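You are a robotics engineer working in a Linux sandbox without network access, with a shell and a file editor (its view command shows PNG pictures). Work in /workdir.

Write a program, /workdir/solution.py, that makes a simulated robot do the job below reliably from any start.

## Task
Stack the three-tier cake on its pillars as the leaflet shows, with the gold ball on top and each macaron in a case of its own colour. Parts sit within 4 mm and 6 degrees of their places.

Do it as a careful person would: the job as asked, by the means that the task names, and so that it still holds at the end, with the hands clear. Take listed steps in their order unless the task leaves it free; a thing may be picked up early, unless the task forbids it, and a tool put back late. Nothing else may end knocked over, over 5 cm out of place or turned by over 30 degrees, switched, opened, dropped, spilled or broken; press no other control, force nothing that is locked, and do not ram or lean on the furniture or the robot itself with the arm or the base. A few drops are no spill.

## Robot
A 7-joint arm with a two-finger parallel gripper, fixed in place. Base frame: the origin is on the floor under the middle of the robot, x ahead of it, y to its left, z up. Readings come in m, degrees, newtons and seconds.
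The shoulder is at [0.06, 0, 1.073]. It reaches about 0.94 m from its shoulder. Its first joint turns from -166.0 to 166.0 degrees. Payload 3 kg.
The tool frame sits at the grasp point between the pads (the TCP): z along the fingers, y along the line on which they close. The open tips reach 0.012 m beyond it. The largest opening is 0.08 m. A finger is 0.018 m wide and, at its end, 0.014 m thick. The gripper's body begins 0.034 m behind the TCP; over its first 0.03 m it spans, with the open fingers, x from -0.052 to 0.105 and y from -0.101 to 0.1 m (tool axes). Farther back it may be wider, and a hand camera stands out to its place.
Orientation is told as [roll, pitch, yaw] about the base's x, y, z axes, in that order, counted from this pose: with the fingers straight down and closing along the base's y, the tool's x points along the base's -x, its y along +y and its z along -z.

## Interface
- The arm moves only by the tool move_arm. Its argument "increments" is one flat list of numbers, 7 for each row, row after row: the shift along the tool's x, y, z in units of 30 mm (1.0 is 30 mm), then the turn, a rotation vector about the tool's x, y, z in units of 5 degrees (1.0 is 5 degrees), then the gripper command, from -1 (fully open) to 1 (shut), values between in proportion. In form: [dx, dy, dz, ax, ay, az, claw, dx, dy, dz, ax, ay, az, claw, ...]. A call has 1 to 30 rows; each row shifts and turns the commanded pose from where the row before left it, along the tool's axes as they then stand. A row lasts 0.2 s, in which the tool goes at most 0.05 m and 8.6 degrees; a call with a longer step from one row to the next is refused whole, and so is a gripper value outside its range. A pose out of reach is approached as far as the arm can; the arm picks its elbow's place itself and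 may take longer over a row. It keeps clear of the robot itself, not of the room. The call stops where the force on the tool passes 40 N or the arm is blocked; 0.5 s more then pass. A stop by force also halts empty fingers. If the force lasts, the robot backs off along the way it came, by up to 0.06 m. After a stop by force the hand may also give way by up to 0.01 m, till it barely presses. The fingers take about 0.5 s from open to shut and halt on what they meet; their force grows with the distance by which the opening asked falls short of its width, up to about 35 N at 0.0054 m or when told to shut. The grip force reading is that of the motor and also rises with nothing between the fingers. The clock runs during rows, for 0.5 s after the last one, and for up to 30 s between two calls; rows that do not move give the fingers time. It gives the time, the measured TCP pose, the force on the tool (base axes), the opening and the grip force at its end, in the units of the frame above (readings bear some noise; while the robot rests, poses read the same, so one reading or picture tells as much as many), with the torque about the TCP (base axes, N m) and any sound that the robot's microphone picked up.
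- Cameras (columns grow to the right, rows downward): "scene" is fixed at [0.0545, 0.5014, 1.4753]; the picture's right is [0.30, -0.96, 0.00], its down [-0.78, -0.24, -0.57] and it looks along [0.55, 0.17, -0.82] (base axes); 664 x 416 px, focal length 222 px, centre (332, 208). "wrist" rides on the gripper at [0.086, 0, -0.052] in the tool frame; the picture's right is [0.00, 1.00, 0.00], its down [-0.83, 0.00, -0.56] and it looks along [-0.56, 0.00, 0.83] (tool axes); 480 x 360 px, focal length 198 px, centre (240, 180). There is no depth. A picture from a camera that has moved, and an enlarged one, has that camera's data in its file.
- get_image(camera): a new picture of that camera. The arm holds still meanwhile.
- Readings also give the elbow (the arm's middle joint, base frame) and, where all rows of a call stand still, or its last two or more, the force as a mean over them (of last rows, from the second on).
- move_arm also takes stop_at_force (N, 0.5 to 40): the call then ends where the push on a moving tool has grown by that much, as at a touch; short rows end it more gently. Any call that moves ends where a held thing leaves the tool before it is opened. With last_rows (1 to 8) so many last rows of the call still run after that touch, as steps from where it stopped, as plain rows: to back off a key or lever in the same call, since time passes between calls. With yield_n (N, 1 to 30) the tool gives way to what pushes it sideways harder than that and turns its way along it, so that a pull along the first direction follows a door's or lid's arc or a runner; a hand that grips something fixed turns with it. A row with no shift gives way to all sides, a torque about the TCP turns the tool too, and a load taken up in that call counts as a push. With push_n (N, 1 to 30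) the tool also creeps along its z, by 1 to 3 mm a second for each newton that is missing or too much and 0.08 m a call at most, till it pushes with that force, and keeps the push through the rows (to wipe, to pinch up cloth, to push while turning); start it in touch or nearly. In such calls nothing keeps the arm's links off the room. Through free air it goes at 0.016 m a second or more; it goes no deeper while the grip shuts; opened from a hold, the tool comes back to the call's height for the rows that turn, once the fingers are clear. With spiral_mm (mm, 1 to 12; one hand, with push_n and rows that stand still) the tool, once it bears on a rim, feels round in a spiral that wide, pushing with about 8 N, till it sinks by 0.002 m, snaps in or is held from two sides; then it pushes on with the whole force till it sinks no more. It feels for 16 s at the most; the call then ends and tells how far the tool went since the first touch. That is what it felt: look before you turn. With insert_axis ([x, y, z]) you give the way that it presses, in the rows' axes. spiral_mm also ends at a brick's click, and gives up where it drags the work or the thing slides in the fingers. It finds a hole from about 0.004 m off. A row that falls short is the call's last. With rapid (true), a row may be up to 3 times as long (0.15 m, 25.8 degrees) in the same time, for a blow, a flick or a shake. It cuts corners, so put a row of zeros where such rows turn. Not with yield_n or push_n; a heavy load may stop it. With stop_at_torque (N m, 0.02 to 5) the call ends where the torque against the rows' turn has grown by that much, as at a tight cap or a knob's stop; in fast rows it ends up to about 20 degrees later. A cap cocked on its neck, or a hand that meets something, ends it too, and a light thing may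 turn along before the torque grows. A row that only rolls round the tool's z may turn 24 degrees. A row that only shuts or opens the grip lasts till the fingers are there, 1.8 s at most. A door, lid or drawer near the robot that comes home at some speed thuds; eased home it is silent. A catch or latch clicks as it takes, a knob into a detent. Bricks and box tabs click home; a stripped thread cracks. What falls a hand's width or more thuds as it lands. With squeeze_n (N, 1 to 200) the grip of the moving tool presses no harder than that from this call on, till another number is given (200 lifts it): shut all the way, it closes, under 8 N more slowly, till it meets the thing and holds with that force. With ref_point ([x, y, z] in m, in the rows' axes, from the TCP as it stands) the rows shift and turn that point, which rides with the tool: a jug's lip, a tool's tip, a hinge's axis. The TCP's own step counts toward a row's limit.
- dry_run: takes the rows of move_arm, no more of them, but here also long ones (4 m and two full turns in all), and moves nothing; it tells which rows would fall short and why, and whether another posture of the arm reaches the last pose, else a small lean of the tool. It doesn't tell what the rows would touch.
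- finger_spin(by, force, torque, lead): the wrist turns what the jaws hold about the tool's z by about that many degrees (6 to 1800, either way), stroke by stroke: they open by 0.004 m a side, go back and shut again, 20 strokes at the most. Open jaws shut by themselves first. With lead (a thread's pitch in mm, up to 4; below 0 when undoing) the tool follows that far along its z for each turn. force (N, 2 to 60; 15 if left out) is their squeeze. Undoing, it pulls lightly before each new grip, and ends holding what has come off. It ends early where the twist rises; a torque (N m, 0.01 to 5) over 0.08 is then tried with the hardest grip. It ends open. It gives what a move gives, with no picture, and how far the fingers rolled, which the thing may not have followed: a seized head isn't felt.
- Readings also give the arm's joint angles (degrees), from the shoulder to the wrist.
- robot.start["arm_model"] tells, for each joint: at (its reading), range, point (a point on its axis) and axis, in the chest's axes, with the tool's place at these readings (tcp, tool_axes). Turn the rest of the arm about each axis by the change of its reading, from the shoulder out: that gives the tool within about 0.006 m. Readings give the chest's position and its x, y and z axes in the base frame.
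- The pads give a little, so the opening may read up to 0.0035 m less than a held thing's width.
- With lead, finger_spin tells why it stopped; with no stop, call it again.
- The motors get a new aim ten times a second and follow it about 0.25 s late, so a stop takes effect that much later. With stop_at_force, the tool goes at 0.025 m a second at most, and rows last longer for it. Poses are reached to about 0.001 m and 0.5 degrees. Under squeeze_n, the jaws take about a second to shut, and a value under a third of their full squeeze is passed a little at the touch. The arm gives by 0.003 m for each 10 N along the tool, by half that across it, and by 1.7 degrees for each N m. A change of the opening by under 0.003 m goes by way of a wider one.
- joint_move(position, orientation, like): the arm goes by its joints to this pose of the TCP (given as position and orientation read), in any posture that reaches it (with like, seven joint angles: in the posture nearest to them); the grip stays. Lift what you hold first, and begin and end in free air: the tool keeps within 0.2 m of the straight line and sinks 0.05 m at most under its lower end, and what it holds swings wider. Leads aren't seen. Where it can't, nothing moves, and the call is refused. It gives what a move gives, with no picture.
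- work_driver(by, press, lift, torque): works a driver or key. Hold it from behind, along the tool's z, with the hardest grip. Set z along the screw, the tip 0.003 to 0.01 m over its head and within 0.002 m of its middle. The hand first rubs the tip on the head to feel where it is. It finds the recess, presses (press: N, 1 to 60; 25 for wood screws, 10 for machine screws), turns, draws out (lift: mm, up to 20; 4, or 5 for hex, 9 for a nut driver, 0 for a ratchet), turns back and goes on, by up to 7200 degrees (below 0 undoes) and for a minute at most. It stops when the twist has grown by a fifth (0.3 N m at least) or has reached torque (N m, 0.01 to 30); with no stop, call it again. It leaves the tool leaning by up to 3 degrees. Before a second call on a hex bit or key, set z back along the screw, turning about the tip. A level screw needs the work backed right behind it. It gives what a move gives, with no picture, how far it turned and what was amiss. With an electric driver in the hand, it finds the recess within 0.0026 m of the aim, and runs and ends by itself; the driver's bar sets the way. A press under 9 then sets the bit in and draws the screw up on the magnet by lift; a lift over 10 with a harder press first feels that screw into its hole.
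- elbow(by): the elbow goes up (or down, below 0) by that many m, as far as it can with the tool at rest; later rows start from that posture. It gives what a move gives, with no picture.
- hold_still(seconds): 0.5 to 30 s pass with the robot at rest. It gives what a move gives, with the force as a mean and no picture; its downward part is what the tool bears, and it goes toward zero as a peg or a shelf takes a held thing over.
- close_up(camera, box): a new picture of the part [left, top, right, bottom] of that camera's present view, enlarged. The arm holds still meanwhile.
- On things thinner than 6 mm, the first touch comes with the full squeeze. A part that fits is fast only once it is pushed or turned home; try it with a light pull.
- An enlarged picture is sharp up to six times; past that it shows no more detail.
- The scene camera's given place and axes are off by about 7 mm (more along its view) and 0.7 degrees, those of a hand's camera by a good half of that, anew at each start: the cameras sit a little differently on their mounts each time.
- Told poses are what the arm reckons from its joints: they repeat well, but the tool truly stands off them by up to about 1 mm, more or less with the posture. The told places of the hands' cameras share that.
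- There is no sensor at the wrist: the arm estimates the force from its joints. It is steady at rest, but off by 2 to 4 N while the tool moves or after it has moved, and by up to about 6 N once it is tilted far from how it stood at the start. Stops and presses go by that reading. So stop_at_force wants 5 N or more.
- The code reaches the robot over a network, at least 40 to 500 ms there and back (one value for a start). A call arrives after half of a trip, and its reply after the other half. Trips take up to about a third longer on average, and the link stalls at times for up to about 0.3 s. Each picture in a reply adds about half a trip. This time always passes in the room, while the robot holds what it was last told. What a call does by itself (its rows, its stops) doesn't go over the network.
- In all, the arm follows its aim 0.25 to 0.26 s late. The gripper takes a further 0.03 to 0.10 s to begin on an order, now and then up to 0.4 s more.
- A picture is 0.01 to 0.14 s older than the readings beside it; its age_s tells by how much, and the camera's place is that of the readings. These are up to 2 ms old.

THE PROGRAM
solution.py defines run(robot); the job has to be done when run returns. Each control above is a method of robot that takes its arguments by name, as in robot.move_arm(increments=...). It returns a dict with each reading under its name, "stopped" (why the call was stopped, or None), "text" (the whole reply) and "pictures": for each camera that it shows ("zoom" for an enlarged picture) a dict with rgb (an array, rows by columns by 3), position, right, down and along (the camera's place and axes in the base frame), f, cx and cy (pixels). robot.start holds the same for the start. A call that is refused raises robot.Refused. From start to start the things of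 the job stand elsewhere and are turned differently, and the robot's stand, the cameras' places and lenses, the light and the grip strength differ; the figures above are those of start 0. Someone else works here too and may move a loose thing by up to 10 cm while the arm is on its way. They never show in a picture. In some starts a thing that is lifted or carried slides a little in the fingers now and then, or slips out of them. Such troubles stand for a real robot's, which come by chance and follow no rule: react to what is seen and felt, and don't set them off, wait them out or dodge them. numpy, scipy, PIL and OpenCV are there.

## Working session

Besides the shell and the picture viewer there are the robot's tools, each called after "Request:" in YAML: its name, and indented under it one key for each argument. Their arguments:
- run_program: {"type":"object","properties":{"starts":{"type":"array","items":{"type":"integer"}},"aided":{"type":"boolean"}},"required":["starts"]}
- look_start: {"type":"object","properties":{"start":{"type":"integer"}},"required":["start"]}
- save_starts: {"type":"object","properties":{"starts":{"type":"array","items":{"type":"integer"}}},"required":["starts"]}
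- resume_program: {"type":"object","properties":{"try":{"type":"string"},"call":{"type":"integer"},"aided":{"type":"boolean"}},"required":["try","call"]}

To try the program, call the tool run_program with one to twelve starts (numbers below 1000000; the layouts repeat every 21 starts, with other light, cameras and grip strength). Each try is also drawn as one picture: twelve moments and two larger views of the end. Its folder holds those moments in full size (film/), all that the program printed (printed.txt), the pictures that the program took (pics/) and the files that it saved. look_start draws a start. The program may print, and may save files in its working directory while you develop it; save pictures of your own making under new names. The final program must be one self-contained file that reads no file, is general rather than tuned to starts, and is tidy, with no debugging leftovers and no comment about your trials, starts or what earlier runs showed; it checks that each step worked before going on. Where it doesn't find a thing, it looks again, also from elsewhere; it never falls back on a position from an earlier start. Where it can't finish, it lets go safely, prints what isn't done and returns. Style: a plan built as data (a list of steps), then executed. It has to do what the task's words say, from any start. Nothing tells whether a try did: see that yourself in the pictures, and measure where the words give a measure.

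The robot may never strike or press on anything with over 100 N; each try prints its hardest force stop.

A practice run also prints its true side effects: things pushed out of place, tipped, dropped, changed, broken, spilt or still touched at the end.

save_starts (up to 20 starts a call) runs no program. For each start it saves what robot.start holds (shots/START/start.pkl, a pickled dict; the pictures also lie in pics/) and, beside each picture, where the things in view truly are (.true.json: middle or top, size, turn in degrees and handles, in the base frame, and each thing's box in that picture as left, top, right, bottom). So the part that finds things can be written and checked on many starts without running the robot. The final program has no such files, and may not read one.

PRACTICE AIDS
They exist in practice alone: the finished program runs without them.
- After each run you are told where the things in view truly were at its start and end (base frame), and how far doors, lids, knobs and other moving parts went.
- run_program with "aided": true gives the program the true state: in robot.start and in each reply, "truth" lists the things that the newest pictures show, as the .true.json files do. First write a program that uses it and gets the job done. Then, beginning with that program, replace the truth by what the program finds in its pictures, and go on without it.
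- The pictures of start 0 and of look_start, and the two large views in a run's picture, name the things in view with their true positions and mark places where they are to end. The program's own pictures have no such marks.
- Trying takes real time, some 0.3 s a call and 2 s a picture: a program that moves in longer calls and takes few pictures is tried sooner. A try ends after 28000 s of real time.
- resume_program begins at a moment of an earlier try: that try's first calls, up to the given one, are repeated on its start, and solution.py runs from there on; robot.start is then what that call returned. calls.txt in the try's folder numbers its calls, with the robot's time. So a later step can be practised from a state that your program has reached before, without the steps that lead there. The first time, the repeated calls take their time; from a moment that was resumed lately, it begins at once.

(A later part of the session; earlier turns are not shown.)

Request:
run_program:
  starts: [0,1,3,4,5,8,23,27]
  aided: true

```text
start 0: the program ran to its end; ended at 1057 s after 755 calls; force stops 0; side effects: none; picture: runs/021_start0/film.png
truly, at the start (base frame, m): middle tier middle [0.128, 0.736, 0.774], turned -84.0 degrees; top tier middle [0.028, 0.561, 0.77], turned -46.0 degrees; long pillar middle [0.562, 0.398, 0.801], turned 130.0 degrees; long pillar middle [0.592, 0.363, 0.801], turned 130.0 degrees; long pillar middle [0.621, 0.327, 0.801], turned 130.0 degrees; long pillar middle [0.65, 0.292, 0.801], turned 130.0 degrees; short pillar middle [0.521, 0.363, 0.792], turned 130.0 degrees; short pillar middle [0.55, 0.328, 0.792], turned 130.0 degrees; short pillar middle [0.58, 0.293, 0.792], turned 130.0 degrees; short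 pillar middle [0.609, 0.257, 0.792], turned 130.0 degrees; chocolate ball middle [0.614, 0.144, 0.754], turned -108.0 degrees; teal macaron middle [0.689, 0.448, 0.752], turned 0.0 degrees; yellow macaron middle [0.441, 0.227, 0.757], turned -146.0 degrees; pink macaron middle [0.554, -0.008, 0.752], turned -42.0 degrees; teal macaron middle [0.458, 0.058, 0.752], turned -159.0 degrees; yellow macaron middle [0.77, 0.293, 0.752], turned -140.0 degrees
truly, at the end (base frame, m): middle tier middle [0.325, 0.438, 0.88], turned -135.0 degrees; top tier middle [0.325, 0.438, 0.972], turned -45.0 degrees; chocolate ball middle [0.324, 0.438, 0.998], turned -36.0 degrees; teal macaron middle [0.408, 0.357, 0.764], turned 10.0 degrees; yellow macaron middle [0.212, 0.407, 0.764], turned -10.0 degrees; pink macaron middle [0.296, 0.325, 0.764], turned -177.0 degrees; teal macaron middle [0.243, 0.521, 0.764], turned -27.0 degrees; yellow macaron middle [0.439, 0.468, 0.764], turned 42.0 degrees; pink macaron middle [0.355, 0.551, 0.764], turned 143.0 degrees; macaron slate middle [0.484, 0.173, 0.742], turned -45.0 degrees
middle tier onto the long pillars: the arm was stopped: stopped in row 7: the held thing left the tool; the commanded pose is now the measured one
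middle tier onto the long pillars: it is no longer where it was
The cake is stacked.

start 1: the program ran to its end; ended at 1151 s after 855 calls; force stops 0; side effects: none; picture: runs/021_start1/film.png
truly, at the start (base frame, m): middle tier middle [0.231, 0.713, 0.774], turned -134.0 degrees; top tier middle [0.031, 0.678, 0.77], turned 35.0 degrees; long pillar middle [0.689, 0.469, 0.801], turned 125.0 degrees; long pillar middle [0.716, 0.432, 0.801], turned 125.0 degrees; long pillar middle [0.743, 0.394, 0.801], turned 125.0 degrees; long pillar middle [0.769, 0.356, 0.801], turned 125.0 degrees; short pillar middle [0.645, 0.438, 0.792], turned 125.0 degrees; short pillar middle [0.672, 0.4, 0.792], turned 125.0 degrees; short pillar middle [0.698, 0.363, 0.792], turned 125.0 degrees; short pillar middle [0.725, 0.325, 0.792], turned 125.0 degrees; chocolate ball middle [0.632, 0.083, 0.751], turned -80.0 degrees; teal macaron middle [0.503, 0.309, 0.757], turned 110.0 degrees; yellow macaron middle [0.75, 0.177, 0.752], turned -171.0 degrees; pink macaron middle [0.477, 0.244, 0.757], turned -133.0 degrees; teal macaron middle [0.39, 0.222, 0.755], turned 160.0 degrees; yellow macaron middle [0.537, 0.057, 0.752], turned 105.0 degrees
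truly, at the end (base frame, m): middle tier middle [0.361, 0.474, 0.88], turned -45.0 degrees; top tier middle [0.361, 0.475, 0.972], turned -45.0 degrees; chocolate ball middle [0.362, 0.475, 0.998], turned -67.0 degrees; teal macaron middle [0.443, 0.392, 0.764], turned -70.0 degrees; yellow macaron middle [0.473, 0.504, 0.764], turned 70.0 degrees; pink macaron middle [0.392, 0.587, 0.764], turned -139.0 degrees; teal macaron middle [0.278, 0.557, 0.764], turned -96.0 degrees; yellow macaron middle [0.248, 0.444, 0.764], turned -134.0 degrees; pink macaron middle [0.331, 0.362, 0.764], turned 49.0 degrees; macaron slate middle [0.52, 0.209, 0.742], turned -45.0 degrees
gold ball into the top tier: it doesn't go into its seat
The cake is stacked.

start 3: the program ran to its end; ended at 323 s after 226 calls; force stops 0; side effects: none; picture: runs/021_start3/film.png
truly, at the start (base frame, m): middle tier middle [0.351, 0.565, 0.774], turned -59.0 degrees; top tier middle [0.202, 0.453, 0.77], turned -130.0 degrees; long pillar middle [0.755, 0.245, 0.801], turned 137.0 degrees; long pillar middle [0.789, 0.214, 0.801], turned 137.0 degrees; long pillar middle [0.822, 0.183, 0.801], turned 137.0 degrees; long pillar middle [0.856, 0.152, 0.801], turned 137.0 degrees; short pillar middle [0.718, 0.206, 0.792], turned 137.0 degrees; short pillar middle [0.752, 0.175, 0.792], turned 137.0 degrees; short pillar middle [0.786, 0.143, 0.792], turned 137.0 degrees; short pillar middle [0.819, 0.112, 0.792], turned 137.0 degrees; chocolate ball middle [0.776, 0.393, 0.751], turned 27.0 degrees; teal macaron middle [0.595, 0.13, 0.757], turned -176.0 degrees; yellow macaron middle [0.782, 0.056, 0.756], turned 50.0 degrees; pink macaron middle [0.734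, -0.074, 0.752], turned 120.0 degrees; teal macaron middle [0.659, -0.002, 0.757], turned -162.0 degrees; yellow macaron middle [0.713, 0.038, 0.757], turned 127.0 degrees
truly, at the end (base frame, m): middle tier middle [0.351, 0.565, 0.774], turned -59.0 degrees; top tier middle [0.202, 0.453, 0.77], turned -130.0 degrees; long pillar middle [0.755, 0.245, 0.801], turned 137.0 degrees; long pillar middle [0.789, 0.214, 0.801], turned 137.0 degrees; long pillar middle [0.822, 0.183, 0.801], turned 137.0 degrees; long pillar middle [0.856, 0.152, 0.801], turned 137.0 degrees; short pillar middle [0.718, 0.206, 0.792], turned 137.0 degrees; short pillar middle [0.752, 0.175, 0.792], turned 137.0 degrees; short pillar middle [0.786, 0.143, 0.792], turned 137.0 degrees; short pillar middle [0.819, 0.112, 0.792], turned 137.0 degrees; chocolate ball middle [0.776, 0.393, 0.751], turned 27.0 degrees; teal macaron middle [0.419, 0.415, 0.764], turned -116.0 degrees; yellow macaron middle [0.39, 0.302, 0.764], turned 4.0 degrees; teal macaron middle [0.659, -0.002, 0.757], turned -162.0 degrees; yellow macaron middle [0.615, 0.362, 0.764], turned 151.0 degrees; pink macaron middle [0.865, -0.011, 0.752], turned -174.0 degrees
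yellow macaron into case 1: it is no longer where it was
pink macaron into case 5: it slipped from the fingers
pink macaron into case 5: there is no clear way to the next pose
pink macaron into case 5: there is no clear way to the next pose
pink macaron into case 5: there is no clear way to the next pose
pink macaron into case 5: there is no clear way to the next pose
pink macaron into case 5: there is no clear way to the next pose
pink macaron into case 5: there is no clear way to the next pose
Not done: pink macaron into case 5; teal macaron into case 6; long pillar 1 into the bottom tier; long pillar 2 into the bottom tier; long pillar 3 into the bottom tier; long pillar 4 into the bottom tier; middle tier onto the long pillars; short pillar 1 into the middle tier; short pillar 2 into the middle tier; short pillar 3 into the middle tier; short pillar 4 into the middle tier; top tier onto the short pillars; gold ball into the top tier

start 4: the program ran to its end; ended at 3522 s after 1411 calls; force stops 0; side effects: tc ball on the floor; picture: runs/021_start4/film.png
truly, at the start (base frame, m): middle tier middle [0.25, 0.693, 0.774], turned -46.0 degrees; top tier middle [0.101, 0.586, 0.77], turned 83.0 degrees; long pillar middle [0.706, 0.395, 0.801], turned 160.0 degrees; long pillar middle [0.749, 0.38, 0.801], turned 160.0 degrees; long pillar middle [0.792, 0.364, 0.801], turned 160.0 degrees; long pillar middle [0.835, 0.348, 0.801], turned 160.0 degrees; short pillar middle [0.687, 0.345, 0.792], turned 160.0 degrees; short pillar middle [0.73, 0.329, 0.792], turned 160.0 degrees; short pillar middle [0.773, 0.313, 0.792], turned 160.0 degrees; short pillar middle [0.816, 0.297, 0.792], turned 160.0 degrees; chocolate ball middle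 [0.601, 0.148, 0.756], turned 93.0 degrees; teal macaron middle [0.707, 0.008, 0.752], turned 79.0 degrees; yellow macaron middle [0.464, 0.172, 0.756], turned 55.0 degrees; pink macaron middle [0.662, 0.188, 0.754], turned 63.0 degrees; teal macaron middle [0.58, 0.206, 0.757], turned -34.0 degrees; yellow macaron middle [0.597, 0.017, 0.755], turned -140.0 degrees
truly, at the end (base frame, m): middle tier middle [0.432, 0.404, 0.88], turned -45.0 degrees; top tier middle [0.292, 0.277, 0.77], turned 179.0 degrees; long pillar middle [0.384, 0.403, 0.807], turned -167.0 degrees; long pillar middle [0.431, 0.356, 0.807], turned -92.0 degrees; short pillar middle [0.432, 0.438, 0.912], turned 179.0 degrees; short pillar middle [0.398, 0.404, 0.912], turned -146.0 degrees; short pillar middle [0.465, 0.403, 0.912], turned -175.0 degrees; short pillar middle [0.431, 0.37, 0.912], turned -130.0 degrees; teal macaron middle [0.513, 0.321, 0.764], turned 63.0 degrees; yellow macaron middle [0.319, 0.374, 0.764], turned -98.0 degrees; pink macaron middle [0.397, 0.287, 0.765], turned 107.0 degrees; teal macaron middle [0.348, 0.486, 0.764], turned 71.0 degrees; yellow macaron middle [0.545, 0.434, 0.764], turned -170.0 degrees; pink macaron middle [0.461, 0.516, 0.764], turned -139.0 degrees; macaron slate middle [0.59, 0.138, 0.742], turned -45.0 degrees
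middle tier onto the long pillars: it slipped from the fingers
middle tier onto the long pillars: it doesn't sit right
middle tier onto the long pillars: no middle tier is in sight
middle tier onto the long pillars: no middle tier is in sight
top tier onto the short pillars: it doesn't sit right
top tier onto the short pillars: no top tier is in sight
top tier onto the short pillars: no top tier is in sight
top tier onto the short pillars: no top tier is in sight
top tier onto the short pillars: no top tier is in sight
top tier onto the short pillars: no top tier is in sight
top tier onto the short pillars: no top tier is in sight
Not done: top tier onto the short pillars; gold ball into the top tier

start 5: the program ran to its end; ended at 1110 s after 750 calls; force stops 0; side effects: none; picture: runs/021_start5/film.png
truly, at the start (base frame, m): middle tier middle [0.139, 0.72, 0.774], turned -39.0 degrees; top tier middle [0.006, 0.588, 0.77], turned 12.0 degrees; long pillar middle [0.569, 0.374, 0.801], turned 135.0 degrees; long pillar middle [0.602, 0.342, 0.801], turned 135.0 degrees; long pillar middle [0.634, 0.309, 0.801], turned 135.0 degrees; long pillar middle [0.667, 0.276, 0.801], turned 135.0 degrees; short pillar middle [0.531, 0.336, 0.792], turned 135.0 degrees; short pillar middle [0.564, 0.303, 0.792], turned 135.0 degrees; short pillar middle [0.596, 0.271, 0.792], turned 135.0 degrees; short pillar middle [0.629, 0.238, 0.792], turned 135.0 degrees; chocolate ball middle [0.582, 0.224, 0.751], turned 10.0 degrees; teal macaron middle [0.75, 0.399, 0.752], turned 50.0 degrees; yellow macaron middle [0.36, 0.214, 0.755], turned 143.0 degrees; pink macaron middle [0.741, 0.165, 0.752], turned 39.0 degrees; teal macaron middle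 [0.437, 0.272, 0.757], turned 97.0 degrees; yellow macaron middle [0.803, 0.346, 0.752], turned -111.0 degrees
truly, at the end (base frame, m): middle tier middle [0.325, 0.439, 0.88], turned 45.0 degrees; top tier middle [0.324, 0.439, 0.972], turned -46.0 degrees; chocolate ball middle [0.324, 0.439, 0.998], turned -29.0 degrees; teal macaron middle [0.408, 0.356, 0.764], turned -176.0 degrees; yellow macaron middle [0.212, 0.408, 0.764], turned -36.0 degrees; yellow macaron middle [0.439, 0.47, 0.764], turned 69.0 degrees; pink macaron middle [0.295, 0.326, 0.764], turned 22.0 degrees; macaron slate middle [0.481, 0.171, 0.742], turned -42.0 degrees
The cake is stacked.

start 8: the program ran to its end; ended at 1163 s after 833 calls; force stops 0; side effects: none; picture: runs/021_start8/film.png
truly, at the start (base frame, m): middle tier middle [0.142, 0.74, 0.774], turned 133.0 degrees; top tier middle [0.051, 0.585, 0.77], turned -58.0 degrees; long pillar middle [0.553, 0.392, 0.801], turned 140.0 degrees; long pillar middle [0.588, 0.362, 0.801], turned 140.0 degrees; long pillar middle [0.623, 0.332, 0.801], turned 140.0 degrees; long pillar middle [0.658, 0.303, 0.801], turned 140.0 degrees; short pillar middle [0.518, 0.351, 0.792], turned 140.0 degrees; short pillar middle [0.553, 0.321, 0.792], turned 140.0 degrees; short pillar middle [0.588, 0.291, 0.792], turned 140.0 degrees; short pillar middle [0.623, 0.262, 0.792], turned 140.0 degrees; chocolate ball middle [0.741, 0.369, 0.751], turned -149.0 degrees; teal macaron middle [0.657, 0.048, 0.752], turned 32.0 degrees; yellow macaron middle [0.48, 0.198, 0.757], turned -97.0 degrees; pink macaron middle [0.405, 0.119, 0.752], turned 136.0 degrees; teal macaron middle [0.543, 0.074, 0.756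], turned 38.0 degrees; yellow macaron middle [0.743, 0.187, 0.752], turned -139.0 degrees
truly, at the end (base frame, m): middle tier middle [0.325, 0.438, 0.88], turned -135.0 degrees; top tier middle [0.326, 0.439, 0.972], turned -135.0 degrees; chocolate ball middle [0.312, 0.424, 1.011], turned -48.0 degrees; teal macaron middle [0.408, 0.356, 0.764], turned -133.0 degrees; yellow macaron middle [0.212, 0.408, 0.764], turned 24.0 degrees; pink macaron middle [0.295, 0.324, 0.764], turned 14.0 degrees; teal macaron middle [0.243, 0.521, 0.764], turned 52.0 degrees; yellow macaron middle [0.439, 0.469, 0.764], turned -155.0 degrees; pink macaron middle [0.355, 0.552, 0.764], turned -110.0 degrees; macaron slate middle [0.49, 0.186, 0.742], turned -40.0 degrees
yellow macaron into case 5: there is no clear way to the next pose
yellow macaron into case 5: there is no clear way to the next pose
middle tier onto the long pillars: the top tier's feet aren't clear in the pictures
The cake is stacked.

start 23: the program ran to its end; ended at 1313 s after 1000 calls; force stops 1, the hardest at 40 N; side effects: none; picture: runs/021_start23/film.png
truly, at the start (base frame, m): middle tier middle [0.093, 0.749, 0.774], turned -140.0 degrees; top tier middle [-0.018, 0.598, 0.77], turned -64.0 degrees; long pillar middle [0.499, 0.445, 0.801], turned 135.0 degrees; long pillar middle [0.531, 0.412, 0.801], turned 135.0 degrees; long pillar middle [0.564, 0.38, 0.801], turned 135.0 degrees; long pillar middle [0.596, 0.347, 0.801], turned 135.0 degrees; short pillar middle [0.46, 0.407, 0.792], turned 135.0 degrees; short pillar middle [0.493, 0.374, 0.792], turned 135.0 degrees; short pillar middle [0.525, 0.342, 0.792], turned 135.0 degrees; short pillar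 middle [0.558, 0.309, 0.792], turned 135.0 degrees; chocolate ball middle [0.414, 0.384, 0.751], turned -91.0 degrees; teal macaron middle [0.335, 0.21, 0.755], turned -54.0 degrees; yellow macaron middle [0.419, 0.165, 0.757], turned 92.0 degrees; pink macaron middle [0.55, 0.152, 0.752], turned -131.0 degrees; teal macaron middle [0.515, 0.267, 0.753], turned 34.0 degrees; yellow macaron middle [0.694, 0.437, 0.752], turned 78.0 degrees
truly, at the end (base frame, m): middle tier middle [0.254, 0.509, 0.88], turned -135.0 degrees; top tier middle [0.254, 0.509, 0.972], turned -135.0 degrees; chocolate ball middle [0.253, 0.509, 0.998], turned 120.0 degrees; teal macaron middle [0.172, 0.592, 0.764], turned 6.0 degrees; yellow macaron middle [0.141, 0.479, 0.764], turned -133.0 degrees; pink macaron middle [0.225, 0.397, 0.764], turned 155.0 degrees; teal macaron middle [0.337, 0.427, 0.764], turned 94.0 degrees; pink macaron middle [0.285, 0.623, 0.764], turned -154.0 degrees; macaron slate middle [0.414, 0.244, 0.742], turned -45.0 degrees
survey: the counter's edges aren't clear in the pictures
survey: the counter's edges aren't clear in the pictures
gold ball into the top tier: there is no way to grip it
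The cake is stacked.

start 27: the program ran to its end; ended at 1310 s after 796 calls; force stops 0; side effects: none; picture: runs/021_start27/film.png
truly, at the start (base frame, m): middle tier middle [0.296, 0.633, 0.774], turned -43.0 degrees; top tier middle [0.106, 0.578, 0.77], turned 151.0 degrees; long pillar middle [0.683, 0.308, 0.801], turned 136.0 degrees; long pillar middle [0.716, 0.276, 0.801], turned 136.0 degrees; long pillar middle [0.75, 0.245, 0.801], turned 136.0 degrees; long pillar middle [0.783, 0.213, 0.801], turned 136.0 degrees; short pillar middle [0.646, 0.269, 0.792], turned 136.0 degrees; short pillar middle [0.679, 0.237, 0.792], turned 136.0 degrees; short pillar middle [0.712, 0.206, 0.792], turned 136.0 degrees; short pillar middle [0.745, 0.174, 0.792], turned 136.0 degrees; chocolate ball middle [0.825, 0.319, 0.751], turned -180.0 degrees; teal macaron middle [0.631, 0.075, 0.757], turned -139.0 degrees; yellow macaron middle [0.556, 0.267, 0.755], turned -131.0 degrees; pink macaron middle [0.726, 0.054, 0.752], turned -135.0 degrees; teal macaron middle [0.614, 0.001, 0.755], turned -175.0 degrees; yellow macaron middle [0.771, 0.399, 0.752], turned -65.0 degrees
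truly, at the end (base frame, m): middle tier middle [0.432, 0.404, 0.88], turned 45.0 degrees; top tier middle [0.436, 0.421, 0.973], turned -63.0 degrees; short pillar middle [0.397, 0.404, 0.912], turned -146.0 degrees; short pillar middle [0.466, 0.404, 0.912], turned 145.0 degrees; short pillar middle [0.431, 0.369, 0.912], turned 79.0 degrees; chocolate ball middle [0.825, 0.319, 0.751], turned -180.0 degrees; teal macaron middle [0.348, 0.486, 0.764], turned -50.0 degrees; yellow macaron middle [0.318, 0.374, 0.764], turned 79.0 degrees; pink macaron middle [0.462, 0.517, 0.764], turned -134.0 degrees; pink macaron middle [0.401, 0.29, 0.764], turned -5.0 degrees; teal pastry box lid flap middle [0.931, -0.089, 0.741], turned to 0.0 degrees (shut 90.0, open 0.0); teal pastry box left lid wing middle [0.913, -0.238, 0.741], turned to 0.0 degrees (shut 90.0, open 0.0); macaron slate middle [0.59, 0.138, 0.742], turned -45.0 degrees; teal pastry box lid middle [0.998, -0.157, 0.741], turned to 0.0 degrees (shut 90.0, open 0.0)
truly, parts that move: teal pastry box lid flap turns from 90 (shut) to 0 (open) degrees: 0 at the start, 0 to 0 on the way, 0 at the end; teal pastry box left lid wing turns from 90 (shut) to 0 (open) degrees: 0 at the start, 0 to 0 on the way, 0 at the end; teal pastry box lid turns from 90 (shut) to 0 (open) degrees: 0 at the start, 0 to 0 on the way, 0 at the end
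teal macaron into case 1: it is no longer where it was
middle tier onto the long pillars: the arm was stopped: stopped in row 5: the held thing left the tool; the commanded pose is now the measured one
top tier onto the short pillars: it doesn't sit right
, solids)]
                                                                      ~~~~~~~~~~~^^^^^^^^^^^^^^^^^^^^^^^^^^^^^^^^^^^^
  File "solution.py", line 1167, in spot_strays
    axes = axes[np.argsort(-evidence(cores(axes)).mean(axis=2) - (axes[:, 2] == 1), axis=1)[:, :6]]
                            ~~~~~~~~^^^^^^^^^^^^^
  File "solution.py", line 1154, in evidence
    seen = [cv2.remap(picture, grid, None, cv2.INTER_LINEAR, borderValue=UNSEEN) for picture, grid in zip(pictures, grids)]
                                                                                                      ~~~^^^^^^^^^^^^^^^^^
  File "solution.py", line 1153, in <genexpr>
    grids = (np.float32(view.project(points)).reshape(len(points), -1, 2) for view in views)
             ~~~~~~~~~~~~~~~~~~~~~~~~~~~~~~~~~~~~~~~~^^^^^^^^^^^^^^^^^^^^
ValueError: cannot reshape array of size 0 into shape (0,newaxis,2)
```

```bash
cd /workdir; echo S3; grep -n -A14 "== pink macaron into case 5 0" runs/021_start3/log.txt | cut -c1-210; echo S8; grep -A12 "== yellow macaron into case 5 0" runs/021_start8/log.txt | cut -c1-200; sed -n '/== gold ball/,$p' runs/021_start8/log.txt | cut -c1-200 | tail -12; echo S1;  sed -n '/== gold ball/,$p' runs/021_start1/log.txt | grep -v stopped | cut -c1-180 | sed -n '8,24p'
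```

```text
S3
53:[188 p50] == pink macaron into case 5 0
54-[193 p52] remeasure pink macaron True [1.0, 1.0] err [ 331.7 -457.3  -11.3] tilt 1.4/0 (0.0)
55-[193 p52] choose_grips 6 [864.  -10.8 762.6] r 0.80 q [   1.  -21.   39. -119.] lean 19 (0.1)
56-[197 p53] remeasure pink macaron True [1.0, 1.0] err [ 331.6 -457.3  -11.7] tilt 1.1/0 (0.1)
57-[203 p53]    stopped: stopped in row 3: the held thing left the tool; the commanded pose is now the measured one [1.0, 0.1, -0.5]
58-[203 p53] TROUBLE Slipped it slipped from the fingers
59-[206 p53] == pink macaron into case 5 1
60-[206 p53] travel TROUBLE NoWay there is no clear way to the next pose
61-[206 p53] locate TROUBLE NoWay there is no clear way to the next pose
62-[206 p53] TROUBLE NoWay there is no clear way to the next pose
63-[209 p53] == pink macaron into case 5 2
64-[209 p53] travel TROUBLE NoWay there is no clear way to the next pose
65-[209 p53] locate TROUBLE NoWay there is no clear way to the next pose
66-[209 p53] TROUBLE NoWay there is no clear way to the next pose
67-[212 p53] == pink macaron into case 5 3
S8
[175 p46] == yellow macaron into case 5 0
[179 p48] remeasure yellow macaron False [0.23, 0.24] err [  97.2 -128.9  -12.6] tilt 3.0/0 (0.1)
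[185 p50] examine yellow macaron True 0.86 at [74.3 94.  -2.1] err [ 88.9 -93.4 -25.4] tilt 39.5/0 (2.1)
[185 p50] choose_grips 0  (0.1)
[185 p50] choose_grips 0  (0.3)
[185 p50] travel TROUBLE NoWay there is no clear way to the next pose
[185 p50] reach_for TROUBLE NoWay there is no clear way to the next pose
[185 p50] grasp TROUBLE NoWay there is no clear way to the next pose
[185 p50] TROUBLE NoWay there is no clear way to the next pose
[188 p50] == yellow macaron into case 5 1
[192 p52] remeasure yellow macaron False [0.0, 0.0] err [ 88.9 -93.4 -25.4] tilt 39.5/0 (0.0)
[198 p54] examine yellow macaron True 0.88 at [71.8 90.6 -0.7] err [ 84.7 -94.  -24.1] tilt 35.5/0 (2.0)
[198 p54] choose_grips 0  (0.1)
[806 p201]    stopped: stopped in row 7: the force on the tool changed by as much as was asked; the commanded pose now lies on the ro [2.8, -0.5, -0.2]
[806 p201] lower False off [ 0.9 -0.3 37.4] hand [ 329.9  439.6 1059.5] r 0.52 q [  56.    6.  100. -170.] lean 33 (0.0)
[808 p202] measure_held [0.88, 0.88] open 30.4 g17.9 in hand [-0.   0.6  4.4] axis [-32.6   0.4] err [ 4.7  4.1 -0.2] tilt 0.8/20 (0.1)
[809 p203] track 0.89 moved [0.9 0.  0.4] 0.1 (0.2)
[812 p203]    stopped: stopped in row 8: the force on the tool changed by as much as was asked; the commanded pose now lies on the ro [2.8, -0.3, -1.0]
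[812 p203] lower False off [-0.5  0.5 35. ] hand [ 330.4  443.7 1056.8] r 0.52 q [  56.    6.  100. -170.] lean 33 (0.0)
[814 p204] measure_held [0.81, 0.8] open 30.4 g17.4 in hand [0.2 0.6 4.3] axis [-31.6   1.2] err [ 6.5  6.  -1.9] tilt 1.6/28 (0.1)
[815 p205] track 0.91 moved [ 0.9 -0.   0.2] 0.0 (0.2)
[820 p205] lower True off [ 0.4 -0.2 -0. ] hand [ 325.4  437.6 1021.6] r 0.51 q [  57.    5.   94. -169.] lean 32 (0.0)
[825 p205] let_go [0.312, 0.424, 1.011] t73 (0.0)
[830 p207] inspect 0.83 off seat [-1.1 -0.2 -0.9] err [ 14.9  12.5 -14.1] tilt 4.0/73 (1.2)
[833 p207] end real 1775 cpu 106
S1
[733 p181] measure_held [0.94, 0.93] open 30.2 g20.6 in hand [0.  1.2 3.3] axis [-49.2  38.3] err [ 0.5  1.8 -0.3] tilt 75.6/75 (0.1)
[736 p181] lower True off [-0.5  0.1 -1.1] hand [680.8  24.1 759.2] r 0.62 q [  2.   5.  28. -52.] lean 3 (0.0)
[741 p181] let_go [0.679, 0.003, 0.751] t76 (0.0)
[741 p181] put_down gold ball [552.  107.6  15. ] (0.2)
[745 p183] remeasure gold ball True [1.0, 1.0] err [-0.8  2.1 -1.1] tilt 80.6/76 (0.1)
[745 p183] choose_grips 0  (0.1)
[745 p183] choose_grips 6 [677.3  25.2 758.1] r 0.62 q [   2.  -12.   24. -118.] lean 6 (0.9)
[749 p184] remeasure gold ball True [1.0, 1.0] err [-1.   1.4  0.1] tilt 76.3/76 (0.1)
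[753 p184] grasp [676.7  24.3 760.2] r 0.62 q [   2.   -1.   19. -127.] lean 7 real q [2.4, 39.3, -0.2, 115.2, -1.3, 18.3, -127.0] open 30.2 (0.2)
[756 p185] measure_held [0.86, 0.86] open 30.2 g20.9 in hand [ 0.4 -0.6  4.2] axis [-49.7 -37.3] err [-0.5  1.   1. ] tilt 77.6/76 (0.1)
[759 p186] measure_held [0.74, 0.72] open 30.2 g20.8 in hand [-0.2 -0.3  4.1] axis [-49.8 -37.3] err [-0.2  0.7  1.2] tilt 76.2/74 (0.1)
[762 p186] lower True off [-0.1  0.6 -0.7] hand [680.3  25.1 760.1] r 0.62 q [   2.    2.   30. -128.] lean 1 (0.0)
[767 p186] let_go [0.68, 0.005, 0.751] t76 (0.0)
[767 p186] put_down gold ball [552.  108.4  15.1] (0.2)
[771 p188] remeasure gold ball True [1.0, 1.0] err [-0.7  0.7 -1.2] tilt 78.1/76 (0.1)
[771 p188] choose_grips 2 [679.3  28.7 757.6] r 0.62 q [ 12. -51.  59. -41.] lean 43 (0.0)
[776 p189] remeasure gold ball True [0.95, 0.91] err [-0.3  0.7  0.1] tilt 77.1/76 (0.1)
```

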